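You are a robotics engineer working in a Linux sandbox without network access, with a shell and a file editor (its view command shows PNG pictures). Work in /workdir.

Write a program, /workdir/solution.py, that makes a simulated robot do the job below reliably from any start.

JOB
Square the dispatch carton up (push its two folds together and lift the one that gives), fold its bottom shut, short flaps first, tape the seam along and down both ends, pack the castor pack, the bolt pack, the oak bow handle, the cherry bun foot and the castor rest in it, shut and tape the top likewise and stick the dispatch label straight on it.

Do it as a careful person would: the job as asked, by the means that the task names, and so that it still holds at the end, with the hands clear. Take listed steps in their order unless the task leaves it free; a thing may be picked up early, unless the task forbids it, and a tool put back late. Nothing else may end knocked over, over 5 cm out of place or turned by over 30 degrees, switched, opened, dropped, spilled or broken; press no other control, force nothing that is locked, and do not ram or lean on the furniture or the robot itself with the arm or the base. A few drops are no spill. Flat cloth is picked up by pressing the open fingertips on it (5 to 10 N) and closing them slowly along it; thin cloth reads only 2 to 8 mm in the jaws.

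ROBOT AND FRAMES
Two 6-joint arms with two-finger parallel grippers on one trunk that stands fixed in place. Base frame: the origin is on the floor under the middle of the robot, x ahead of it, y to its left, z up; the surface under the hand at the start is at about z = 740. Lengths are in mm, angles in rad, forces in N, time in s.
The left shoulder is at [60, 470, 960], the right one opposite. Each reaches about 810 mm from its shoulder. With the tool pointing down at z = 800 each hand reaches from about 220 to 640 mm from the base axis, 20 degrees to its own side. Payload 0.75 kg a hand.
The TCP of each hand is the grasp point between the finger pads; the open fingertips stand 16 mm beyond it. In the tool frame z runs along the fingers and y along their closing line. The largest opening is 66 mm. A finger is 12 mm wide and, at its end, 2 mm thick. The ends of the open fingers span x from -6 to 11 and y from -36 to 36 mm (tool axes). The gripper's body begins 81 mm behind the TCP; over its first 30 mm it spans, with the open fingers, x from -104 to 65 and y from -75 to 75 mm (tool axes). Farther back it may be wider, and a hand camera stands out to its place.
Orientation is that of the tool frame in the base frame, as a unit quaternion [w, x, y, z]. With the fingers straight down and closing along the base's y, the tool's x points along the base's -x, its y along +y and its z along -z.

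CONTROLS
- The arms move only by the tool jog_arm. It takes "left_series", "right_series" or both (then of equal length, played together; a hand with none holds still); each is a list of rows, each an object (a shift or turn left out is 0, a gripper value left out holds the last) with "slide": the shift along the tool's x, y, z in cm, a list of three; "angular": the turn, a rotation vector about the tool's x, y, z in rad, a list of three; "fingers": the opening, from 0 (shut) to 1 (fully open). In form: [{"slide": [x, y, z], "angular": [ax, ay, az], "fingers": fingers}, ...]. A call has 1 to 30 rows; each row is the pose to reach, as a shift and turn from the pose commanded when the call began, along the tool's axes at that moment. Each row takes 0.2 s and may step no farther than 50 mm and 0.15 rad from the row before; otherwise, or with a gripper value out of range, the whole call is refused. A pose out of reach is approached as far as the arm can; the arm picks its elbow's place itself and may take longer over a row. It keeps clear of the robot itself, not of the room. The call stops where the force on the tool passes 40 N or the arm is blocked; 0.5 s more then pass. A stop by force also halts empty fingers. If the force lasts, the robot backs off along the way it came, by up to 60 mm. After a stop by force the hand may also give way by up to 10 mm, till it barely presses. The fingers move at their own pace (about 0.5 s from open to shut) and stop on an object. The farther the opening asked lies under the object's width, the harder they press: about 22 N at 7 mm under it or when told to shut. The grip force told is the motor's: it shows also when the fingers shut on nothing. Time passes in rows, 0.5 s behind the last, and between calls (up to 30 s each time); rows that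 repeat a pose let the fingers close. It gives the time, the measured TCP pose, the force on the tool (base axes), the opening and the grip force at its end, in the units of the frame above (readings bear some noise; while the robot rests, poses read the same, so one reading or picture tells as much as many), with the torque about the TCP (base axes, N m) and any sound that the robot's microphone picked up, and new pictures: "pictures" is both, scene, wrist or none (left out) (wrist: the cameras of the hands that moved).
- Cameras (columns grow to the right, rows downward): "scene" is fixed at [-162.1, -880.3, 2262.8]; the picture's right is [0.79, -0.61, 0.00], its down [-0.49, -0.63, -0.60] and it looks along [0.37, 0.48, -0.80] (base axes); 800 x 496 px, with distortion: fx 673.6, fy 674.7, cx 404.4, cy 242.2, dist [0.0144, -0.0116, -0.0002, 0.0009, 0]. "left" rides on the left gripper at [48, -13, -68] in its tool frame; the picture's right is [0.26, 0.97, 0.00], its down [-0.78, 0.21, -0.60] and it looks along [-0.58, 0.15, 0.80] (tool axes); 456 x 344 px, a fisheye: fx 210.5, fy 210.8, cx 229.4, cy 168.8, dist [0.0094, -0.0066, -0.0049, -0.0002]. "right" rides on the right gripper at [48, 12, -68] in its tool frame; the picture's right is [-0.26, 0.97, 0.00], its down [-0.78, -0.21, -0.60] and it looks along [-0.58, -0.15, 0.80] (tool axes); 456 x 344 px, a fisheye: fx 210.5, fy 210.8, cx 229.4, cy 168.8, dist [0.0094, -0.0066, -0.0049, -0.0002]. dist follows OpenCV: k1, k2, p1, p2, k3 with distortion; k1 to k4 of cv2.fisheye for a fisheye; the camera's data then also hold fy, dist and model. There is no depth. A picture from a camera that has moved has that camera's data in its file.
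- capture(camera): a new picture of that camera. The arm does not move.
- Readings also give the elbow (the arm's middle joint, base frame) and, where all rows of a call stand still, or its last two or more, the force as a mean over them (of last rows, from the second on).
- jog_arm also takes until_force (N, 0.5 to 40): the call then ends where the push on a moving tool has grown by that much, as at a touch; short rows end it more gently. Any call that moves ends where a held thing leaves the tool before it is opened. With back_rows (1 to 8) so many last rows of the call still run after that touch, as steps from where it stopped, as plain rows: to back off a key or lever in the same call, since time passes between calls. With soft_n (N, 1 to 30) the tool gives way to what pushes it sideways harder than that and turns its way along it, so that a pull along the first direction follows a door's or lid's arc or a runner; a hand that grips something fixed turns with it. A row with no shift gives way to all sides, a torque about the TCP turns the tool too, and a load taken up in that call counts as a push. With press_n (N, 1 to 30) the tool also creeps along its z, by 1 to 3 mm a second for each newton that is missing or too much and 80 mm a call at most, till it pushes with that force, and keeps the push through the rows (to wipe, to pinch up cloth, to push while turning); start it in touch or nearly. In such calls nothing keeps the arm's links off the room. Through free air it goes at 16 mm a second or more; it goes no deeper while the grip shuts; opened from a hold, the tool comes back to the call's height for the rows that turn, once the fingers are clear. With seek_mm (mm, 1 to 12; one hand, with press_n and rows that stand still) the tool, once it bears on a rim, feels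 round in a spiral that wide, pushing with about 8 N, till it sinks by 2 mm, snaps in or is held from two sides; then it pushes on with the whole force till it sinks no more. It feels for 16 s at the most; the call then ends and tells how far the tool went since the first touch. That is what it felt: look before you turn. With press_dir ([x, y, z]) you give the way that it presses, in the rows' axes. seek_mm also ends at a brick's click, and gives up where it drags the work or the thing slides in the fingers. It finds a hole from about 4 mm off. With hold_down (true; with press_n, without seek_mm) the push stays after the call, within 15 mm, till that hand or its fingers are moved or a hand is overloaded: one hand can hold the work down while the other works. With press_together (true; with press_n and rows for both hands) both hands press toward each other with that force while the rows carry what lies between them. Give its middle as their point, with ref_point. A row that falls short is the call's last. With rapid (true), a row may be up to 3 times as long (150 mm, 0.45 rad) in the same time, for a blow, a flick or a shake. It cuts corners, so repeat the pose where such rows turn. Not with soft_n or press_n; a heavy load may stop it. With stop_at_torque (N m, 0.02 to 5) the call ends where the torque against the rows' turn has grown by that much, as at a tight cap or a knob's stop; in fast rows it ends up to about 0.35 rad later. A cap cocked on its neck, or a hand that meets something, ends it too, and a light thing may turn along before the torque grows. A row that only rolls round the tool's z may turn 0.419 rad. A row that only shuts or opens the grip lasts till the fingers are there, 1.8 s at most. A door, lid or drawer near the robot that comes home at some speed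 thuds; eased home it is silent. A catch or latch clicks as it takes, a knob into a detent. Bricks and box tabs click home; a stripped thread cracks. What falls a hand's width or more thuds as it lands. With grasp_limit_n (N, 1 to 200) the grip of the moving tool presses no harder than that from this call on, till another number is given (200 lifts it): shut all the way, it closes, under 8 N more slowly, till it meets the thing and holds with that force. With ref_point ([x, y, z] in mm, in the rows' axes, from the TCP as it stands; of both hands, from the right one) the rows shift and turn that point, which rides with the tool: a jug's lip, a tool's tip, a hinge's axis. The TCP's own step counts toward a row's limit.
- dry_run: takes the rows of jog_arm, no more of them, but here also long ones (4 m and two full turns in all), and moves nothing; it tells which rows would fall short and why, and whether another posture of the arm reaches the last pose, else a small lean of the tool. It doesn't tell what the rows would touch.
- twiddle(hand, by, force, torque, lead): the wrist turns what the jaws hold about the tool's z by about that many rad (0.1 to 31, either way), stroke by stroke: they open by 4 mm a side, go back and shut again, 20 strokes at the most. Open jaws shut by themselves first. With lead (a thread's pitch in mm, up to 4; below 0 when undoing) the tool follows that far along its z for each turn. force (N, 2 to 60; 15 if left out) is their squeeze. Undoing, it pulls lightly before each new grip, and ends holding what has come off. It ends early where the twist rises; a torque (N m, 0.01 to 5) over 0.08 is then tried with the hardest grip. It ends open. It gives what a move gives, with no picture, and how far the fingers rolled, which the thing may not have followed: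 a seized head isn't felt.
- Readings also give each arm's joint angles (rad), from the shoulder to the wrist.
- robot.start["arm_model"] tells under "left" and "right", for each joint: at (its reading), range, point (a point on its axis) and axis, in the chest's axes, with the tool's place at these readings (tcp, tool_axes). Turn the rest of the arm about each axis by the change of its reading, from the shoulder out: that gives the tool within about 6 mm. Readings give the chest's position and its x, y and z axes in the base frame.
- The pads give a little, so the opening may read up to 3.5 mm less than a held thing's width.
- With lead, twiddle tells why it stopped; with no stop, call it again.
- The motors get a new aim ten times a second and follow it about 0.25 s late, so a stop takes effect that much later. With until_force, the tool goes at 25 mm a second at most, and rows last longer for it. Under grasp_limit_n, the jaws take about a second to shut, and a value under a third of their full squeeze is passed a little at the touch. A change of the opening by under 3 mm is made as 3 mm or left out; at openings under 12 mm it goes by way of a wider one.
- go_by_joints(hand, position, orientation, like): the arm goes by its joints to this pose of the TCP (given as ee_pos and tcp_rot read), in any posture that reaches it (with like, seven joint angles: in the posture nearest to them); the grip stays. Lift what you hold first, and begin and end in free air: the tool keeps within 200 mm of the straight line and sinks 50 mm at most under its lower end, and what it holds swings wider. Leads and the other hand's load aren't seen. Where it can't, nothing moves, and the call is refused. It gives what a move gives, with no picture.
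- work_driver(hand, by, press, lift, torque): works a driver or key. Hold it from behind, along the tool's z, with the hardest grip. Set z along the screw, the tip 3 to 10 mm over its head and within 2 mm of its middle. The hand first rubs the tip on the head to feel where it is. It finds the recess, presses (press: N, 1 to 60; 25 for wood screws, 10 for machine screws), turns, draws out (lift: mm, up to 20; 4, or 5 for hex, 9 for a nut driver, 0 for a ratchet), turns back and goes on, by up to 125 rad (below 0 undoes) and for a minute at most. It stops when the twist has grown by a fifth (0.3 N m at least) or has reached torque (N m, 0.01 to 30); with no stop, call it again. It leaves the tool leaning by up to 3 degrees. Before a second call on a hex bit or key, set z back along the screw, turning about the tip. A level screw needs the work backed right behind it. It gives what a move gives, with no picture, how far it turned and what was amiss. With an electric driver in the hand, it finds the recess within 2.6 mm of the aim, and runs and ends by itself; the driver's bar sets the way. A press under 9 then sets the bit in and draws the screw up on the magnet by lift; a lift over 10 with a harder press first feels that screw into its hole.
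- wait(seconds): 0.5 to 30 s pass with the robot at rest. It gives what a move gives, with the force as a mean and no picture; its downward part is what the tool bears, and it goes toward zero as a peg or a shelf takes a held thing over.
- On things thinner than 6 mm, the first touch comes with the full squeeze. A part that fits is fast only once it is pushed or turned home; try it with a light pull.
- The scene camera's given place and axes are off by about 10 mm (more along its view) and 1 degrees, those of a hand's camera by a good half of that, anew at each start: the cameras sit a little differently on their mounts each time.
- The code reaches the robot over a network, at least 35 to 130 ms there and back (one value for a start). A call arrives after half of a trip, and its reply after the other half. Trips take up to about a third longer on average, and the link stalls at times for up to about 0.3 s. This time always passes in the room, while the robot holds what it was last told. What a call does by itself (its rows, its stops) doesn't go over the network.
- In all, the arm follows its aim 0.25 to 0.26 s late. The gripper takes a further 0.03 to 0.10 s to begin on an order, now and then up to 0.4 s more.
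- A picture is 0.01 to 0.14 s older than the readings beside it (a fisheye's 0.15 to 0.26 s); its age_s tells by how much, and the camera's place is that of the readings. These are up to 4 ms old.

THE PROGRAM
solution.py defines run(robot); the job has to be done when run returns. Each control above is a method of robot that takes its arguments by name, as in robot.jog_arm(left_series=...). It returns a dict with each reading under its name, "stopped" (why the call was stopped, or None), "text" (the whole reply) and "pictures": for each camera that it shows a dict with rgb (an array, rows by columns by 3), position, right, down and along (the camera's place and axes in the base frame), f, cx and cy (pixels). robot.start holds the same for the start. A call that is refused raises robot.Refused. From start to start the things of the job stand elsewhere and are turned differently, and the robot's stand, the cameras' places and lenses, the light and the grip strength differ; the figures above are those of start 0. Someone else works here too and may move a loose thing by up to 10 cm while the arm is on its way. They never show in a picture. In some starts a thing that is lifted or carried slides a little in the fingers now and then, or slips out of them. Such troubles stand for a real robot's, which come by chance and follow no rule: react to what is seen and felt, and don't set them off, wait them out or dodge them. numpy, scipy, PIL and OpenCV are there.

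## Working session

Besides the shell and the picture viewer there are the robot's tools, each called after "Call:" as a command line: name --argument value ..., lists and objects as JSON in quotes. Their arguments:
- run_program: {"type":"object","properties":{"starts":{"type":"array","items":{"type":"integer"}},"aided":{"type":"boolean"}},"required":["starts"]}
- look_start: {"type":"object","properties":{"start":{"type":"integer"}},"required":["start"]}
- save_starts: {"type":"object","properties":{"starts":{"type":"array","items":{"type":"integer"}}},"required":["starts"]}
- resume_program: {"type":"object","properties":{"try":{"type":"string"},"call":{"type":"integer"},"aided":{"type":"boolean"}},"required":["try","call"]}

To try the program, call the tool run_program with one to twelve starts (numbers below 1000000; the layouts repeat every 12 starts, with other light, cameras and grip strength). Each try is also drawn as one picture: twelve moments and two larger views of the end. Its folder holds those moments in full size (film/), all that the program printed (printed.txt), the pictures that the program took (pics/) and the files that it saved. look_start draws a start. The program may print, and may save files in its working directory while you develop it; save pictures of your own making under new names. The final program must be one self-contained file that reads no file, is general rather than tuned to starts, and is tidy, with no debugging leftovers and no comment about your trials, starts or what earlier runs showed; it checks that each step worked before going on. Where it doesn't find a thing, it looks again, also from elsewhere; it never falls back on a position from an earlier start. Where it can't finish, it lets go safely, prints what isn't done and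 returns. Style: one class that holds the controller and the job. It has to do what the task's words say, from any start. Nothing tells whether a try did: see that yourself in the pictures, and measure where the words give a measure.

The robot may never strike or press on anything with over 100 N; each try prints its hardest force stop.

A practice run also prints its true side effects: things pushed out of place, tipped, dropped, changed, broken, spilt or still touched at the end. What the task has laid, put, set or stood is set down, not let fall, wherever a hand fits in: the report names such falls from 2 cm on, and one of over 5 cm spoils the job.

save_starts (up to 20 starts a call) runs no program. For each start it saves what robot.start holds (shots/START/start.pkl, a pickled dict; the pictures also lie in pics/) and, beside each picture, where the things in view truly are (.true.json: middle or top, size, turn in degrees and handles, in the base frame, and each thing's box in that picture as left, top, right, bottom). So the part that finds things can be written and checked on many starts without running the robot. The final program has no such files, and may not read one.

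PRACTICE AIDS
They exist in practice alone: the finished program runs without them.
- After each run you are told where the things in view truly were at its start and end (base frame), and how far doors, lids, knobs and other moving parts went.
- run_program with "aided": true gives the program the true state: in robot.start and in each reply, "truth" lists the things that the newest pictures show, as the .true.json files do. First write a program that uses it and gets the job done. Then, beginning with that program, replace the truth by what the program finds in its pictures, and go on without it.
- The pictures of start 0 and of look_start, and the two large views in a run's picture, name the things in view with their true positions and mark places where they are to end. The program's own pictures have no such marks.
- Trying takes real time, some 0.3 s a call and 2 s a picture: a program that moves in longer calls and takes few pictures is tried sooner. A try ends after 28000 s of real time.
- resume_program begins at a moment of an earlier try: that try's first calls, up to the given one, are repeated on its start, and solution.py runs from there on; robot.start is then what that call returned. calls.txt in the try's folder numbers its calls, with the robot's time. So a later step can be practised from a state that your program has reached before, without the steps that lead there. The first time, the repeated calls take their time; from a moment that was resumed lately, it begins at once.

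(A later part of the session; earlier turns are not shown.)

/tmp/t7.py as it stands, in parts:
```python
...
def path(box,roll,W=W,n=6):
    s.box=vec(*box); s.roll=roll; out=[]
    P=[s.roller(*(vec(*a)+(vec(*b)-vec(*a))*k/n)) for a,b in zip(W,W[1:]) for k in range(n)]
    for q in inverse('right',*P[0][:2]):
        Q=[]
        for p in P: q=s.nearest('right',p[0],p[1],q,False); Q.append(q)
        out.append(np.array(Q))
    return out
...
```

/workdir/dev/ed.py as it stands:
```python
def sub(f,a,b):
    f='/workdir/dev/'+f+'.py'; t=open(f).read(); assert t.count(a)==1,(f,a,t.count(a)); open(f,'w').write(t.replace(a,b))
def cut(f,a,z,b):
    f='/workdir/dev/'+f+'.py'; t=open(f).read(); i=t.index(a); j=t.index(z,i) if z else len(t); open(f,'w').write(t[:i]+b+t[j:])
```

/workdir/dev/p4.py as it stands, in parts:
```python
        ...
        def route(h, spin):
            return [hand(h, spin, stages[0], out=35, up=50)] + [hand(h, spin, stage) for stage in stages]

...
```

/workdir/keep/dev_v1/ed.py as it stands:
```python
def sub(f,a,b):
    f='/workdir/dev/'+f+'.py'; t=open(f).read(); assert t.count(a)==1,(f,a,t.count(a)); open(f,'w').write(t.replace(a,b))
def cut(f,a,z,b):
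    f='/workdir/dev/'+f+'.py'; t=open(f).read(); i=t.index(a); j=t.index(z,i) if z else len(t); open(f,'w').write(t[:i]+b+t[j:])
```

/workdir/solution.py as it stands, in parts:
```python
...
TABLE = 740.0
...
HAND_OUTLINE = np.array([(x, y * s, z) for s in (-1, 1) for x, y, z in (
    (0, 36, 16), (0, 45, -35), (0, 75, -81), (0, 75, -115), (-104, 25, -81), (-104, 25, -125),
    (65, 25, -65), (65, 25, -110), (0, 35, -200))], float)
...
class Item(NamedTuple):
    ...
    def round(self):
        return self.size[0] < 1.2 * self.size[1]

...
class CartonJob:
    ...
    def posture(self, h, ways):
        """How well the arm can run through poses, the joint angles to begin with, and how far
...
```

```bash
cd /workdir && ls && wc -l dev/p?.py && cat dev/p4.py
```

```text
__pycache__
dev
final.py
keep
pics
runs
shots
solution.py
start0
  462 dev/p0.py
  349 dev/p1.py
  187 dev/p2.py
  145 dev/p3.py
  156 dev/p4.py
  229 dev/p5.py
  212 dev/p6.py
  106 dev/p7.py
   86 dev/p8.py
 1932 total

    # ------------------------------------------------------------ carrying the carton

    def both(self, *ways, **options):
        """Move through waypoints that are each given for the same hands."""
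        return self.move({h: [w[h] for w in ways] for h in ways[0]}, **options)

    def carry(self, stages, spot, tilt, opening, bearing=110, force=7):
        """Press both hands on the end walls, at a spot (across, up), and take the carton through
        stages (middle, heading, roll about the seam, push downward). The hands turn with the
        carton, but not beyond a bearing."""
        def hand(h, spin, stage, force=0, out=0, up=0):
            middle, head, roll, down = stage
            a, b, c = (Rz(head) @ Rx(roll)).T
            inward = -SIDE[h] * a
            R = axes(inward * cosd(tilt) + c * sind(tilt), spin * np.cross(c, inward))
            R = Rz(min(0, bearing - head)) @ R
            tip = middle - inward * (LENGTH / 2 + 3 + out) + spot[0] * b + spot[1] * c + up * Z
            return at_tip(tip, R, opening, force * inward - down * Z)

        def route(h, spin):
            return [hand(h, spin, stages[0], out=35, up=50)] + [hand(h, spin, stage) for stage in stages]

        def merit(h, spin):
            lowest = min((p + HAND_OUTLINE @ R.T)[:, 2].min() for p, R, *_ in route(h, spin))
            return self.posture(h, route(h, spin))[0] + min(0, lowest - TABLE - 55) / 100

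        def hands(stage, **how):
            return {h: hand(h, spins[h], stage, **how) for h in HANDS}

        spins = {h: max((1, -1), key=lambda spin: merit(h, spin)) for h in HANDS}
        self.swing({h: route(h, spins[h]) for h in HANDS})
        self.both(hands(stages[0], out=20))
        self.both(hands(stages[0]), hands(stages[0], force=force), step=10)
        if (abs(norm((self.tip("left") - self.tip("right"))[:2]) - LENGTH - 2 * BOARD) > 16
                or max(self.pose(h)[0][2] - self.goal[h][0][2] for h in HANDS) > 20):
            raise Trouble("the hands did not meet the carton's ends")
        if stages[-1][2] != self.roll:
            self.expect(stages[-1][2] % 360)
        self.both(*[hands(stage, force=force) for stage in stages[1:-1]], step=25)
        self.both(hands(stages[-1], force=force), step=8)
        self.box = vec(*stages[-1][0][:2], stages[-1][1])
        self.both(hands(stages[-1]), hands(stages[-1], out=15), hands(stages[-1], out=30, up=40), step=15)

    def blend(self, place, k, height):
        """Middle and heading of the carton a part of the way to another place."""
        x, y, head = self.box + k * (place - self.box)
        return vec(x, y, TABLE + height), head

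    def tumble(self):
        """Tip the carton a quarter turn away from the robot, over an edge that stays on the
        table, and bring it back to MIDDLE."""
        start = self.roll
        ahead, edge, spot, tilt = {90: (440, vec(0, -88, REACH), (52, 0), 8),
                                   180: (418, vec(0, 88, REACH), (-32, 0), 8),
                                   270: (425, vec(0, 88, -53), (-52, 42), -14)}[start]
        pivot = vec(ahead, MIDDLE[1], TABLE)
        arc = [(pivot - Rz(90) @ Rx(roll) @ edge, 90, roll) for roll in range(start, start + 91, 10)]
        before, after = arc[0][0][2] - TABLE, arc[-1][0][2] - TABLE
        stages = [(*self.blend(vec(*arc[0][0][:2], 90), k, before + up), start, 0)
                  for k, up in ((0, 0), (0, 8), (0.5, 8), (1, 8))]
        stages += [(*stage, 1.5) for stage in arc]
        stages += [(vec(x, MIDDLE[1], TABLE + after + up), 90, start + 90, 0)
                   for x, up in ((arc[-1][0][0], 6), (MIDDLE[0], 6), (MIDDLE[0], 0))]
        self.carry(stages, spot, tilt, 44)
        self.find_box()

    def turn_to(self, roll):
        for _ in range(6):
            if self.roll == roll:
                return
            self.insist(self.tumble)
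        raise Trouble("the carton could not be turned over")

    def shift(self, place, bearing):
        """Slide the standing carton to another place."""
        spot, tilt = (-22, 8) if self.roll else (38, -14)
        stages = [(*self.blend(place, k, CENTRE_HEIGHT[self.roll] + up), self.roll, 0)
                  for k, up in ((0, 0), (0, 8), (0.33, 8), (0.67, 8), (1, 8), (1, 0))]
        self.carry(stages, (0, spot), tilt, 0, bearing)
        self.find_box()

    def is_at(self, place, slack=20):
        return norm(self.box[:2] - place[:2]) < slack and abs(self.box[2] - place[2]) < slack / 2.5

    def bring_to(self, place):
        for bearing in (110, 110, 100, 90, 90, 110):
            if not self.is_at(place):
                self.attempt(self.shift, place, bearing)
        if not self.is_at(place):
            raise Trouble("the carton could not be moved")

    # ------------------------------------------------------------ flaps

    def finger(self, point, R, opening=0, push=(0, 0, 0)):
        """Fingertips at a point of the standing carton's frame (along, across, up)."""
        S = Rz(self.box[2])
        return at_tip(vec(*self.box[:2], TABLE) + S @ vec(*point), S @ R, opening, S @ vec(*push))

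    def fold_short_flaps(self):
        """Take both short flaps well past level, so that they spring back to it."""
        def at(angle, out=0, up=0, force=1):
            radius = np.interp(angle, [0, 90], [60, 48])
            along = LENGTH / 2 - radius * sind(angle) + 6 * cosd(angle) + out
            high = self.rim - 4 + radius * cosd(angle) + 6 * sind(angle) + up
            push = force * min(3.5, angle / 14)
            lean = np.interp(angle, [0, 90, 140, 160], [42, 32, 15, 3])
            return {h: self.finger((SIDE[h] * along, 0, high), leaning(90 + 90 * SIDE[h], lean, -135 * SIDE[h]), 0,
                                   (-SIDE[h] * push * cosd(angle), 0, -push * sind(angle))) for h in HANDS}

        self.bring_to(MIDDLE)
        ways = [at(0, 35)] + [at(angle) for angle in range(0, 161, 10)]
        self.swing({h: [w[h] for w in ways] for h in HANDS})
        self.both(*ways[1:], step=15)
        self.call("wait", seconds=6)
        depth = max(self.on_box(self.tip(h))[2] for h in HANDS)
        self.show('140 depth %.0f' % depth)
        self.both(at(115, force=0.5), at(90, 0, 10, 0), at(90, 20, 35, 0), at(90, 90, 110, 0), step=25)
        self.bends[self.upper, 0] = 89
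        if not self.find_box() or depth > -25:
            raise Trouble("the short flaps were not creased")

    def fold_long_flaps(self):
        """The right hand holds the carton by one long flap while the left creases the other, and
        the left holds it down while the right creases its own."""
        def at(h, inward, up, angle=0, push=0):
            R = leaning(-90, 35, 90) if h == "right" else Rx(18) @ leaning(180, 30)
            return self.finger((SIDE[h] * 18, SIDE[h] * (inward - WIDTH / 2), self.rim + up), R, 0,
                               push * vec(0, SIDE[h] * cosd(angle), -sind(angle)))

        def hold(up, opening):
            return self.finger((-25, WIDTH / 2 + 2, self.rim + 58 + up), leaning(0, 0, 180), opening)

        def crease(h):
            for way in ((8, 66, 10, 3), (28, 64, 27, 3.7), (45, 53, 45, 3.7), (57, 38, 60, 3.7), (61, 22, 75, 4)):
                self.move({h: [at(h, *way)]}, step=15)
                self.make_up(h)
            self.move({h: [at(h, 60, 6, 90, 5), at(h, 60, 5, 90, 11)]}, step=10)
            self.show('flat %.0f' % self.on_box(self.tip(h))[2])
            if not -12 < self.on_box(self.tip(h))[2] < 16:
                raise Trouble("a long flap did not come down flat")

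        self.bring_to(BENCH)
        self.swing({"left": [at("left", -30, 125), at("left", 60, 5)], "right": [hold(70, 50), at("right", 60, 5)]})
        self.move({"left": [at("left", -25, 66)], "right": [hold(0, 50)]})
        self.grip({"right": 0}, 4)
        self.expect(self.roll, self.upper, (89, 52))
        crease("left")
        self.move({"right": [hold(0, 30)] * 2 + [hold(50, 30)] * 3 + [at("right", -35, 110), at("right", -25, 66)]})
        crease("right")
        self.call("wait", seconds=3)
        self.trim = {h: np.zeros(6) for h in HANDS}
        self.move({h: [at(h, 55, 10, 90, 3), at(h, 35, 45), at(h, 0, 110)] for h in HANDS}, step=20)
        if not self.find_box():
            raise Trouble("the long flaps were not creased")
```

```bash
cd /workdir && cat dev/mall dev/mk.sh && cat dev/mock.py | head -120 && grep -n "HAND_OUTLINE" dev/p?.py
```

```text
#!/bin/bash
cd /workdir; for k in ${@:-0 1 2 3 4 5 6 7 8 9 10 11}; do echo -n "$k "; python3 dev/mock.py $k | tail -1; done
#!/bin/bash
cd /workdir/dev; cat p?.py e0.py ${1:-e.py} zdev.py > ../solution.py; python3 -m py_compile ../solution.py && echo ok
"""mock.py START | mock.py RUNDIR CALL : kinematics only"""
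import sys,os,pickle,json,glob,numpy as np
sys.path.insert(0,'/workdir'); import solution as S
from scipy.spatial.transform import Rotation as Rot
class Refused(Exception): pass
class Mock:
    mock=True; Refused=Refused
    def __init__(s,a):
        k=a[0] if len(a)==1 else str(int(a[0].rstrip('/').split('start')[-1].split('_')[0])%12)
        s.layout=int(k); s.start=pickle.load(open(f'/workdir/shots/{k}/start.pkl','rb')); s.pics=s.start['pictures']
        s.start['truth']=list({t['name']:t for f in glob.glob(f'/workdir/shots/{k}/pics/*.true.json') for t in json.load(open(f))['things']}.values())
        s.cmd={}; s.seat={}
        for h in S.HANDS:
            p,R=s.pose(h); c=s.pics[h]; s.seat[h]=(R.T@(c['position']-p),R.T@np.array([c['right'],c['down'],c['along']]).T)
        if len(a)>1: f=f'{a[0]}/snaps/{a[1]}.pkl'; open('/workdir/dev/resume.txt','a').write(f+'\n'); sn=pickle.load(open(f,'rb')); s.start={**sn[0],'pictures':{}}
        s.now=dict(s.start); s.cmd={h:s.pose(h) for h in S.HANDS}
        if len(a)>1: s.cmd=dict(sn[1]['sent'])
    def pose(s,h):
        w,x,y,z=s.start[h+'_tcp_rot']; return np.array(s.start[h+'_ee_pos']),Rot.from_quat([x,y,z,w]).as_matrix()
    def put(s,h,p,R,q=None):
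        q=S.CartonJob.nearest(h,p,R,np.delete(np.array(s.now[h+'_joint angles']),2) if q is None else q,False)
        x,y,z,w=Rot.from_matrix(R).as_quat(); s.now.update({h+'_ee_pos':list(p),h+'_tcp_rot':[w,x,y,z],h+'_joint angles':list(np.insert(q,2,0))})
    def out(s,dt,**k): s.now['t']+=dt; return {**s.now,'stopped':None,'text':'','pictures':{},'heard':'rip, snap',**k}
    def jog_arm(s,**a):
        for h in S.HANDS:
            rows=a.get(h+'_series')
            if not rows: continue
            assert len(rows)<=30; n=len(rows); p0,R0=last=s.cmd[h]
            for r in rows:
                p,R=p0+R0@np.array(r['slide'])*10,R0@S.rot(r['angular'])
                assert S.norm(p-last[0])<=50 and S.norm(S.rotvec(R@last[1].T))<=.15; last=p,R; s.put(h,p,R); s.now[h+'_grip_width']=r['fingers']*66
            s.cmd[h]=last
        return s.out(.2*n+.6)
    def go_by_joints(s,hand,position,orientation,like):
        w,x,y,z=orientation; s.cmd[hand]=np.array(position),Rot.from_quat([x,y,z,w]).as_matrix(); s.put(hand,*s.cmd[hand],np.delete(np.array(like),2)); return s.out(2)
    def wait(s,seconds): return s.out(seconds)
    def capture(s,camera):
        c=dict(s.pics[camera])
        if camera in s.cmd:
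            p,R=s.cmd[camera]; c['position']=p+R@s.seat[camera][0]; c['right'],c['down'],c['along']=(R@s.seat[camera][1]).T
        return {'stopped':None,'text':'','pictures':{camera:c}}
a=[os.path.abspath(sys.argv[1]),sys.argv[2]] if len(sys.argv)>2 else sys.argv[1:]
m=Mock(a); os.makedirs('/tmp/mock',exist_ok=True); os.chdir('/tmp/mock'); S.run(m)
t=open('log.txt').read(); print(*[l for l in t.split('\n') if 'Traceback' in l or '!!' in l][:3],t.split('\n')[-2])
dev/p0.py:92:HAND_OUTLINE = np.array([(x, y * s, z) for s in (-1, 1) for x, y, z in (
dev/p1.py:233:        shape = np.vstack([HAND_OUTLINE, *self.carried[h]])
dev/p2.py:126:            room = gap(way[0] + HAND_OUTLINE @ way[1].T, self.box, self.bulk)
dev/p4.py:25:            lowest = min((p + HAND_OUTLINE @ R.T)[:, 2].min() for p, R, *_ in route(h, spin))
dev/p6.py:63:                ways, hand = [(p - 75 * R[:, 2], R), (p, R)], p + HAND_OUTLINE @ R.T
```

```bash
cd /workdir && cat dev/p1.py
```

```text
class CartonJob:
    """The controller of both arms and the job that they do."""

    def __init__(self, robot):
        self.robot = robot
        self.now = dict(robot.start)
        self.offset = {h: np.zeros(6) for h in HANDS}     # joint zeros, rad
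        self.mount = {h: np.zeros(6) for h in HANDS}      # camera mount errors, mm and mrad
        self.lead = {h: np.zeros(6) for h in HANDS}       # friction that is being made up for
        self.trim = {h: np.zeros(6) for h in HANDS}
        self.load = {h: None for h in HANDS}              # weight in N and its place in the tool
        self.carried = {h: [] for h in HANDS}             # outline of the load, in the tool
        self.contact = {h: np.zeros(3) for h in HANDS}    # where in the tool a push acts
        self.box = vec(440, -40, 90)                      # x, y and heading of the carton's seam
        self.rack = 0.0                                   # by how much it is out of square
        self.roll = None                                  # about the seam; 0 is upright, None flat
        self.bends = np.zeros((2, 2))                     # bottom and top: short and long flaps
        self.former = None                                # roll and bends before an unchecked step
        self.flat = None                                  # the carton's pose while it is flat
        self.gun = self.gun_grip = None                   # the gun's roller in the tool, and its seat
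        self.gun_rest = self.gun_park = None              # poses: where it belongs, where it waits
        self.label_roll = 0                               # of the hand that holds the label
        self.label_laid = False
        self.spots = {}                                   # where the items were last seen
        self.packed = {}                                  # those in the carton, with their heights
        self.heard = []                                   # the tape's sounds so far
        self.flaws = []                                   # what has not been done properly
        self.lens, self.sent, self.plan, self.goal = {}, {}, {}, {}
        for h in HANDS:
            (p, R), picture = self.read_pose(h), robot.start["pictures"][h]
            u, _, w = np.linalg.svd(R.T @ vec(picture["right"], picture["down"], picture["along"]).T)
            self.lens[h] = R.T @ (vec(*picture["position"]) - p), u @ w
            self.take_as_is(h)
        self.init_job()

    # ------------------------------------------------------------ readings

    def read_pose(self, h):
        w, x, y, z = self.now[h + "_tcp_rot"]
        return vec(*self.now[h + "_ee_pos"]), Rotation.from_quat([x, y, z, w]).as_matrix()

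    def read_joints(self, h):
        told = np.delete(vec(*self.now[h + "_joint angles"]), 2)
        return self.nearest(h, *self.read_pose(h), told, strict=False)

    def joints(self, h):
        q = self.read_joints(h)
        return q + self.offset[h] + FLEX * forward(h, q)[3]

    def pose(self, h):
        """Where the TCP truly is."""
        return forward(h, self.joints(h))[:2]

    def tip(self, h):
        p, R = self.pose(h)
        return p + TIP * R[:, 2]

    def width(self, h):
        return float(self.now[h + "_grip_width"])

    def force(self, h):
        return vec(*self.now[h + "_force"])

    def holds(self, h):
        return len(self.carried[h]) > 0

    def forget_load(self, h):
        self.load[h], self.carried[h], self.contact[h] = None, [], np.zeros(3)

    def on_box(self, point):
        """A point in the standing carton's frame: along the seam, across it and over the rim."""
        return Rz(-self.box[2]) @ (point - vec(*self.box[:2], TABLE + self.rim))

    @property
    def rim(self):
        """Height of the standing carton's upper flaps when they are shut."""
        return CENTRE_HEIGHT[self.roll] + 51

    @property
    def upper(self):
        """Which end of the standing carton is up: 0 the bottom, 1 the top."""
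        return int(self.roll == 0)

    @property
    def solids(self):
        return carton(np.r_[self.box, self.rack], self.roll, self.bends)

    @property
    def bulk(self):
        """Half length, half width and height of the room that the carton takes."""
        if self.roll is None:
            return np.zeros(3)
        return np.abs((np.vstack(self.solids) - vec(*self.box[:2], TABLE)) @ Rz(self.box[2])).max(0)

    # ------------------------------------------------------------ motion

    @staticmethod
    def nearest(h, p, R, q, strict=True):
        found = [q + wrap(k - q, 2 * np.pi) for k in inverse(h, p, R)]
        if found:
            return min(found, key=lambda k: np.abs(k - q).sum())
        if strict:
            raise Trouble(f"the {h} hand cannot reach {np.round(p)}")
        return q

    def take_as_is(self, h):
        """After a stop the robot holds the measured pose: plan on from there."""
        q = self.read_joints(h)
        self.sent[h] = forward(h, q - SAG * forward(h, q)[3])[:2]
        self.plan[h] = self.joints(h)
        opening = self.goal[h][2] if h in self.goal else FULL_OPEN
        self.goal[h] = (*self.pose(h), opening, np.zeros(3))
        self.lead[h] = np.zeros(6)

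    def command(self, h, q, push):
        """The pose to ask for so that the soft joints come to q and the tool pushes so."""
        _, R, J, weight = forward(h, q)
        self.lead[h] = np.clip(self.lead[h] + 3 * (q - self.plan[h]), -FRICTION, FRICTION)
        self.plan[h] = q
        wrench = np.r_[push, np.cross(R @ self.contact[h], push) / 1000]
        if self.load[h]:
            newton, place = self.load[h]
            wrench = wrench + newton * np.r_[Z, np.cross(R @ place, Z) / 1000]
        q = q - self.offset[h] - (FLEX + SAG) * weight + J.T @ wrench / STIFFNESS
        q = np.clip(q + self.lead[h] + self.trim[h], JOINT_LOW + 0.02, JOINT_HIGH - 0.02)
        return forward(h, q)[:2]

    def call(self, name, **args):
        try:
            reply = getattr(self.robot, name)(**args)
        except self.robot.Refused as refusal:
            raise Trouble(f"a move was refused: {refusal}") from refusal
        self.now.update(reply)
        self.heard += [sound for sound in (reply.get("heard") or "").split(", ") if sound in ("rip", "snap")]
        return reply

    def play(self, paths, hold=0, **options):
        """Run rows (p, R, opening, push) of true poses."""
        count = max(len(path) for path in paths.values()) + hold
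        solved = {}
        for h, path in paths.items():
            q, solved[h] = self.plan[h], []
            for way in path + path[-1:] * (count - len(path)):
                q = self.nearest(h, way[0], way[1], q)
                if joint_margin(q - self.offset[h]) < -0.03:
                    raise Trouble(f"the {h} arm cannot turn far enough at {np.round(way[0])}")
                solved[h].append((q, way))
        rows = {h: [] for h in paths}
        last = {h: self.sent[h] for h in paths}
        for k in range(count):
            spin = max(np.abs(solved[h][k][0] - self.plan[h]).max() for h in paths)
            poses = {h: self.command(h, solved[h][k][0], solved[h][k][1][3]) for h in paths}
            n = max(int(spin / 0.22) + 1, *(self.steps(last[h], poses[h], 49, 0.148) for h in paths))
            for h in paths:
                self.goal[h] = solved[h][k][1]
                rows[h] += [(*self.between(last[h], poses[h], (i + 1) / n), self.goal[h][2])
                            for i in range(n)]
            last = poses
        for k in range(0, len(next(iter(rows.values()))), 30):
            series = {}
            for h in paths:
                p0, R0 = self.sent[h]
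                series[h + "_series"] = [
                    {"slide": (R0.T @ (p - p0) / 10).tolist(), "angular": rotvec(R0.T @ R).tolist(),
                     "fingers": float(np.clip(g / FULL_OPEN, 0, 1))} for p, R, g in rows[h][k:k + 30]]
            reply = self.call("jog_arm", **series, **options)
            for h in paths:
                self.sent[h] = rows[h][k:k + 30][-1][:2]
            if reply["stopped"] or "out of reach" in reply["text"]:
                for h in paths:
                    self.take_as_is(h)
                    gripping = self.width(h) > 5 and self.now[h + "_finger_force"] > 3
                    if f"({h} hand): the held thing left" in reply["text"] and not gripping:
                        self.forget_load(h)
                raise Trouble(f"a move ended early: {reply['stopped'] or 'the arm fell short'}")
        for h in paths:
            self.plan[h] = self.nearest(h, *self.goal[h][:2], self.joints(h))

    @staticmethod
    def steps(a, b, shift, turn):
        return max(1, int(np.ceil(max(norm(b[0] - a[0]) / shift, norm(rotvec(b[1] @ a[1].T)) / turn))))

    @staticmethod
    def between(a, b, k):
        return a[0] + k * (b[0] - a[0]), rot(k * rotvec(b[1] @ a[1].T)) @ a[1]

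    def move(self, ways, step=36, **options):
        """Straight lines through waypoints (p, R, opening, push); the hands keep in step.
        An opening that is left out stays as it is, a push that is left out is none."""
        paths, last = {h: [] for h in ways}, {h: self.goal[h] for h in ways}
        for k in range(max(len(w) for w in ways.values())):
            ahead = {}
            for h, w in ways.items():
                p, R, g, push = (*w[min(k, len(w) - 1)], None, None)[:4]
                ahead[h] = (vec(*p), R, last[h][2] if g is None else g,
                            np.zeros(3) if push is None else vec(*push))
            n = max(max(self.steps(last[h], ahead[h], step, min(0.12, step / 150)),
                        int(norm(ahead[h][3] - last[h][3]) * 2 / step)) for h in ways)
            for h, (_, _, g, push) in ahead.items():
                paths[h] += [(*self.between(last[h], ahead[h], i / n), g,
                              last[h][3] + (push - last[h][3]) * i / n) for i in range(1, n + 1)]
            last = ahead
        return self.play(paths, **options)

    def give(self, h, way, direction):
        """By how many mm a newton along a direction pushes the hand from a pose."""
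        J = forward(h, self.nearest(h, *way[:2], self.plan[h], strict=False))[2][:3]
        return 1000 * norm(J / STIFFNESS @ J.T @ direction)

    def make_up(self, h, along=(1, 1, 0)):
        """Add what the hand has fallen short of its goal to all further commands."""
        miss = (self.goal[h][0] - self.pose(h)[0]) * along / 1000
        self.trim[h] += np.linalg.lstsq(forward(h, self.plan[h])[2], np.r_[miss, 0, 0, 0], rcond=0.02)[0]

    def posture(self, h, ways):
        """How well the arm can run through poses, the joint angles to begin with, and how far
        the joints then stay from their limits."""
        best, route = (-10.0, None, -9.0), ways[:1]
        for a, b in zip(ways, ways[1:]):
            n = self.steps(a, b, 60, 0.2)
            route += [self.between(a, b, k / n) for k in range(1, n + 1)]
        for first in inverse(h, *ways[0][:2]):
            q, margin = first, 0.25
            for way in route:
                reached = self.nearest(h, way[0], way[1], q, strict=False)
                margin, q = min(margin, joint_margin(reached - self.offset[h]) - 9 * (reached is q)), reached
            merit = margin - 0.3 * (margin < 0) - 0.03 * np.abs(first - self.plan[h]).max() - 0.02 * abs(first[3])
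            best = max(best, (merit, first, margin), key=lambda b: b[0])
        return best

    def clearance(self, h, postures):
        """How far a hand and what it carries stay from the carton and the things on the table."""
        shape = np.vstack([HAND_OUTLINE, *self.carried[h]])
        points = np.vstack([p + shape @ R.T for p, R, _, _ in (forward(h, q) for q in postures)])
        return min(gap(points, self.box, self.bulk), points[:, 2].min() - TABLE - 65)

    def swing(self, ways, hold=0, tries=3):
        """Go through free air, along lines of the joints that arch over what is in the way,
        to each hand's first waypoint, in the posture that suits the further ones."""
        arcs, n = {}, 1
        for h, way in ways.items():
            start, end = self.plan[h], self.posture(h, way)[1]
            if end is None or joint_margin(end - self.offset[h]) < -0.03:
                raise Trouble(f"the {h} hand cannot reach {np.round(way[0][0])}")
            wanted = min(25, self.clearance(h, (start, end)) - 3)
            for arch in np.arange(0, 0.61, 0.1):
                def arc(k, start=start, end=end, arch=arch):
                    return start + (end - start) * k - vec(0, arch, 0, 0, 0, 0) * np.sin(np.pi * k)
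                if self.clearance(h, map(arc, np.linspace(0, 1, 16))) > wanted:
                    break
            probe = [forward(h, arc(k / 8)) for k in range(9)]
            n = max(n, int(np.abs(end - start).max() / 0.2) + 1,
                    *(-(-self.steps(a, b, 44 / 20, 0.135 / 20) * 8 // 20) for a, b in zip(probe, probe[1:])))
            arcs[h] = arc, (*way[0], self.goal[h][2])[2]
        try:
            self.play({h: [(*forward(h, arc(k / n))[:2], opening, np.zeros(3)) for k in range(1, n + 1)]
                       for h, (arc, opening) in arcs.items()}, hold)
        except Trouble:
            # Rows can stall where a wrist is straight; a joint move gets through there.
            if not tries or self.now["stopped"] or min(abs(self.plan[h][4]) for h in ways) > 0.25:
                raise
            for h, (arc, _) in arcs.items():
                self.jump(h, self.plan[h], arc(1)[4])
            self.swing(ways, hold, tries - 1)

    def jump(self, h, q, side=0):
        """The robot's own joint move, which also makes the commanded pose known. A wrist that is
        nearly straight is bent, to the given side."""
        if abs(q[4]) < 0.25:
            q = np.r_[q[:4], np.copysign(0.3, side or q[4]), q[5]]
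        p, R = self.command(h, q, np.zeros(3))
        x, y, z, w = Rotation.from_matrix(R).as_quat().tolist()
        reply = self.call("go_by_joints", hand=h, position=p.tolist(), orientation=[w, x, y, z],
                          like=np.insert(q, 2, 0).tolist())
        self.sent[h], self.goal[h] = (p, R), (*forward(h, q)[:2], self.goal[h][2], np.zeros(3))
        if reply["stopped"]:
            self.take_as_is(h)

    def draw_back(self):
        """Raise both hands out of whatever they are at."""
        for _ in range(3):
            paths = {}
            for h in HANDS:
                self.trim[h] = np.zeros(6)
                self.plan[h] = q = self.joints(h)
                paths[h] = [(*forward(h, q)[:2], self.goal[h][2], np.zeros(3))] * 2
                while paths[h][-1][0][2] < 1090 and len(paths[h]) < 30:
                    p, R, *rest = paths[h][-1]
                    up = self.nearest(h, p + 20 * Z, R, q, strict=False)
                    straight = joint_margin(up) > 0.05 and 0 < np.abs(up - q).max() < 0.2
                    q = up if straight else q - vec(0, 0.05, 0, 0, 0, 0)
                    paths[h].append((*forward(h, q)[:2], *rest))
            with suppress(Trouble):
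                self.play(paths)
                break
        for h in HANDS:
            with suppress(Trouble):
                self.jump(h, self.joints(h))

    def stand_aside(self, h):
        """Turn a raised arm outward, out of the other's way."""
        p, R = self.goal[h][:2]
        turn = Rz(SIDE[h] * max(0, -20 - SIDE[h] * heading(p - shoulder(h))))
        self.swing({h: [(shoulder(h) + turn @ (p - shoulder(h)), turn @ R)]})

    def break_off(self, trouble):
        self.P('  !!', trouble)
        print(f"Setback at {self.now['t']:.0f} s: {trouble}.")
        self.draw_back()

    def attempt(self, step, *args):
        """Do a step; where it goes wrong, draw back and look at the carton."""
        try:
            step(*args)
        except Trouble as trouble:
            self.break_off(trouble)
            self.find_box()

    def insist(self, step, *args, tries=3):
        """Do a step; where it goes wrong, draw back and begin it anew."""
        for left in reversed(range(tries)):
            try:
                return step(*args)
            except Trouble as trouble:
                self.break_off(trouble)
                if not left:
                    raise
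                self.find_box()

    def grip(self, openings, rows=3, **options):
        return self.play({h: [(*self.goal[h][:2], g, self.goal[h][3])] * rows
                          for h, g in openings.items()}, **options)

    # ------------------------------------------------------------ cameras

    def as_view(self, h, picture):
        q = self.read_joints(h)
        return dict({k: picture[k] for k in ("rgb", "f", "fy", "cx", "cy", "dist")},
                    hand=h, q=q + FLEX * forward(h, q)[3], opening=self.width(h), seat=self.lens[h])

    def look(self, h):
        return self.as_view(h, self.call("capture", camera=h)["pictures"][h])

    def view_pose(self, h, target, eye, head, up=10):
        """Tool pose that has the camera at eye, with target a little over the picture's middle
        and the picture's lower edge toward the heading."""
        place, looks = self.lens[h]
        R = axes(target - eye, Rz(head) @ X) @ Rx(-up) @ looks.T
        return eye - R @ place, R
```

```bash
cd /workdir && cp dev/p4.py /tmp/p4.bak && python3 - <<'E'
import sys; sys.path.insert(0,'/workdir/dev')
from ed import *
sub('p4','''            lowest = min((p + HAND_OUTLINE @ R.T)[:, 2].min() for p, R, *_ in route(h, spin))
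            return self.posture(h, route(h, spin))[0] + min(0, lowest - TABLE - 55) / 100
''','''            lows = [(p + HAND_OUTLINE @ R.T)[:, 2].min() - TABLE for p, R, *_ in route(h, spin)]
            print('MERIT', self.roll, stages[-1][2], h, spin, round(self.posture(h, route(h, spin))[0],2), np.round([min(lows), lows[0], lows[1], lows[-1]]))
            return self.posture(h, route(h, spin))[0] + min(0, min(lows) - 55) / 100
''')
E
sh dev/mk.sh; python3 dev/mock.py 7 | grep MERIT; cp /tmp/p4.bak dev/p4.py; cp keep/final_v4.py solution.py
```

```text
ok
MERIT 90 180 left 1 0.1 [ 47. 115.  65.  47.]
MERIT 90 180 left -1 0.11 [ 65. 115.  65.  83.]
MERIT 90 180 right 1 0.14 [ 47. 115.  65.  47.]
MERIT 90 180 right -1 0.11 [ 65. 115.  65.  83.]
MERIT 180 180 left 1 0.18 [ 69. 119.  69.  69.]
MERIT 180 180 left -1 0.13 [105. 155. 105. 105.]
MERIT 180 180 right 1 0.18 [ 69. 119.  69.  69.]
MERIT 180 180 right -1 0.14 [105. 155. 105. 105.]
MERIT 180 180 left 1 0.11 [ 69. 119.  69.  69.]
MERIT 180 180 left -1 0.17 [105. 155. 105. 105.]
MERIT 180 180 right 1 0.12 [ 69. 119.  69.  69.]
MERIT 180 180 right -1 0.2 [105. 155. 105. 105.]
MERIT 180 270 left 1 -0.01 [45. 97. 47. 45.]
MERIT 180 270 left -1 -0.01 [ 45. 133.  83.  45.]
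MERIT 180 270 right 1 0.02 [45. 97. 47. 45.]
MERIT 180 270 right -1 0.01 [ 45. 133.  83.  45.]
MERIT 270 360 left 1 0.11 [ 52. 115.  65.  52.]
MERIT 270 360 left -1 0.1 [ 18. 115.  65.  18.]
MERIT 270 360 right 1 0.12 [ 52. 115.  65.  52.]
MERIT 270 360 right -1 0.12 [ 18. 115.  65.  18.]
MERIT 0 0 left 1 0.15 [48. 98. 48. 48.]
MERIT 0 0 left -1 0.17 [14. 64. 14. 14.]
MERIT 0 0 right 1 0.08 [48. 98. 48. 48.]
MERIT 0 0 right -1 0.11 [14. 64. 14. 14.]
MERIT 0 0 left 1 0.17 [48. 98. 48. 48.]
MERIT 0 0 left -1 0.11 [14. 64. 14. 14.]
MERIT 0 0 right 1 0.13 [48. 98. 48. 48.]
MERIT 0 0 right -1 0.05 [14. 64. 14. 14.]
```

```bash
cd /workdir && python3 - <<'E'
import sys; sys.path.insert(0,'/workdir/dev')
from ed import *
sub('p4','''            lowest = min((p + HAND_OUTLINE @ R.T)[:, 2].min() for p, R, *_ in route(h, spin))
            return self.posture(h, route(h, spin))[0] + min(0, lowest - TABLE - 55) / 100
''','''            room = [(p + HAND_OUTLINE @ R.T)[:, 2].min() - TABLE for p, R, *_ in route(h, spin)]
            return self.posture(h, route(h, spin))[0] + min(0, min(room) - 55, room[1] - 64) / 100
''')
E
ls runs | tail -20; ls runs/111_start115 runs/111_start115/* | head -40; head -30 runs/111_start115/calls.txt; cat dev/p7.py
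```

```text
111_start111
111_start112
111_start113
111_start114
111_start115
111_start116
111_start117
111_start118
111_start119
112_start112
113_start100
113_start107
113_start110
113_start112
114_start112
115_start100
115_start107
115_start110
115_start88
116_start115
runs/111_start115/calls.txt
runs/111_start115/film.png
runs/111_start115/printed.txt
runs/111_start115/solution.py

runs/111_start115:
calls.txt
film
film.png
pics
printed.txt
solution.py

runs/111_start115/film:
00_0s.png
01_25s.png
02_50s.png
03_84s.png
04_116s.png
05_156s.png
06_196s.png
07_247s.png
08_312s.png
09_392s.png
10_485s.png
11_589s.png

runs/111_start115/pics:
000_left.json
000_left.png
000_right.json
000_right.png
000_scene.json
000_scene.png
005_left.json
005_left.png
006_right.json
006_right.png
008_left.json
008_left.png
1 0.9 s go_by_joints
2 1.8 s go_by_joints
3 5.8 s jog_arm
4 5.8 s capture
5 5.8 s capture
6 9.2 s jog_arm
7 9.3 s capture
8 9.3 s capture
9 12.7 s jog_arm
10 12.7 s capture
11 12.8 s capture
12 15.4 s jog_arm
13 15.4 s capture
14 15.5 s capture
15 18.0 s jog_arm
16 18.1 s capture
17 18.1 s capture
18 21.5 s jog_arm
19 21.5 s capture
20 21.6 s capture
21 24.8 s jog_arm
22 24.8 s capture
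23 24.9 s capture
24 31.5 s jog_arm
25 31.6 s capture
26 35.2 s jog_arm
27 35.3 s capture
28 35.3 s capture
29 38.4 s jog_arm
30 39.7 s jog_arm

    # ------------------------------------------------------------ the label

    def find_label(self):
        return self.find_thing("label", label_solids, WHITE, ((540, -500), (660, -460), (420, -530), (560, -390)), 0.8)

    @staticmethod
    def peeling(spot, roll):
        """The way to pinch the end of the label that sticks out of its feeder, and to peel it off. The
        lower finger first lifts that end to its own slope; else the pinch would squeeze it out."""
        ahead, R = Rz(spot[2]) @ X, leaning(spot[2], np.interp(spot[0], (430, 450), (51, 62)), roll)
        edge = vec(*spot[:2], LABEL_HEIGHT + sum(spot[3:])) - LABEL[0] / 2 * ahead
        return [at_tip(edge + along * ahead + up * Z, R, opening) for along, up, opening in (
            (-18, 70, 36), (-11, 10, 36), (23, 1, 36), (20, 12, 36), (24, 22, 0), (64, 85, 0), (64, 150, 0))]

    def laying(self, roll, aside=0, skew=0):
        """The way to lay the label down from its free end on, and to draw the fingers off it."""
        R = Ry(32) @ Rz(-skew) @ Ry(-32) @ leaning(0, 58, roll)
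        return [self.finger((along, LABEL_ACROSS - aside, self.rim + up), R, opening)
                for along, up, opening in ((-12, 100, 0), (-12, 68, 0), (-25, 51, 0), (-35, 32, 0),
                                           (-41, 11, 0), (-43, 11, 9), (-85, 16, 9), (-100, 70, 9))]

    def measure_label(self):
        """By how far the label over the carton hangs aside and askew in the right hand's fingers.
        It droops, unless it is cocked in them."""
        def attitude(x):
            return Ry(x[3]) @ Rz(x[2]) @ Rx(x[4])

        def model(x):
            return [(block(*LABEL, 0.5) + middle) @ (S @ attitude(x)).T + vec(*x[:2], tip[2])]

        S, tip, middle = Rz(self.box[2]), self.tip("right"), (LABEL[0] / 2 - PINCH) * X
        cams, x, best = [self.sight("left")], None, 0.4
        for droop, twist, loose in ((43, 0, 0.1), (25, 0, 10), *((d, t, 10) for d in (10, -5) for t in (-20, 0, 20))):
            seen = search(cams, model, vec(*tip[:2], 0, droop, twist), WHITE, 24, range(-24, 25, 4))
            seen, share = fit(cams, model, seen, WHITE, vec(10, 10, 10, loose, loose), (12, 6, 3), 4)
            self.P('   hangs', S[:2, :2].T @ (seen[:2] - tip[:2]), seen[2:], 'q%.2f' % share)
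            if share > best:
                x, best = seen, share
            if best > 0.58:
                break
        if x is None:
            self.forget_load("right")
            raise Trouble("the label is not in the fingers")
        return (x[:2] - tip[:2]) @ S[:2, 1], x[2]

    def take_label(self):
        h, spot = "right", self.find_label()
        roll = max((90, -90), key=lambda roll: min(
            self.posture(h, way)[0] for way in (self.peeling(spot, roll), self.laying(roll))))
        self.swing({h: self.peeling(spot, roll)}, hold=1)
        for k in (1, 2):
            spot, share = self.locate([self.sight(h)], label_solids, np.r_[spot, 0][:4], WHITE, 45, 0)
            self.P('   near', spot, share)
            if share < 0.7:
                raise Trouble("the label is not where it was")
            ways = self.peeling(spot, roll)
            self.move({h: ways[k:2 * k]}, step=20 / k, hold=1)
        self.grip({h: 0}, 4); LB(self, 'shut')
        self.move({h: ways[4:]}, step=10)
        self.carried[h], self.label_roll = grid([-38, 38], [-30, 30], [TIP + 80]), roll

    def dab(self, along, up=0, push=0, opening=0):
        return self.finger((along, LABEL_ACROSS, self.rim + 5 + up), leaning(180, 36), opening, (0, 0, -push))

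    def dabs(self, spots, opening):
        return [self.dab(along, *way, opening) for along in spots for way in ((12, 0), (0, 0), (0, 8), (0, 0), (12, 0))]

    def lay_label(self):
        """The left hand presses the free end down and holds it while the right one lets go."""
        dab = self.dab
        self.swing({"right": self.laying(self.label_roll), "left": [dab(100, 105, 0, FULL_OPEN), dab(30), dab(-45)]},
                   hold=1)
        self.make_up("right", (1, 1, 1)); LB(self, 'over')
        ways = self.laying(self.label_roll, *self.measure_label())
        self.move({"right": ways[1:5]}, step=10); LB(self, 'lay')
        self.move({"left": [dab(40, 25)]}, step=20)
        self.make_up("left")
        self.move({"left": self.dabs((45, 25), 0) + [dab(5, 15), dab(5), dab(5, 0, 8)]}, step=12); LB(self, 'pressed')
        self.label_laid = True
        self.forget_load("right")
        self.grip({"right": 9})
        self.move({"right": ways[5:]}, step=10); LB(self, 'off')
        self.move({"left": [dab(5), dab(5, 30)]}, step=12)

    def rub_label(self):
        ways = self.dabs((-15, -32, -48), 0) + self.dabs((-48, -24, 0, 24, 48), 54) + [self.dab(60, 90, 0, 54)]
        self.swing({"left": [self.dab(5, 30), self.dab(-48), self.dab(48)]})
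        self.move({"left": ways}, step=12); LB(self, 'wiped')
        self.trim = {h: np.zeros(6) for h in HANDS}

    def label_skew(self):
        """By how many degrees the label on the carton lies askew."""
        def model(x):
            return lying([block(*LABEL, 0.5)], x, TABLE + self.rim + BOARD)

        self.find_box()
        place = self.finger((0, LABEL_ACROSS, self.rim), DOWN)[0] - TIP * Z
        cams = self.peek(place, {"left": place + vec(-20, 60, 210)})
        x = search(cams, model, np.r_[place[:2], self.box[2]], WHITE, 60, range(-40, 41, 8))
        x, share = fit(cams, model, x, WHITE, vec(20, 20, 10), (8, 4, 3), 5)
        self.P('   label', self.on_box(np.r_[x[:2], 0]), x[2] - self.box[2], share)
        if share < 0.5:
            self.label_laid = False
            raise Trouble("the label is not on the carton")
        return abs(x[2] - self.box[2])
```

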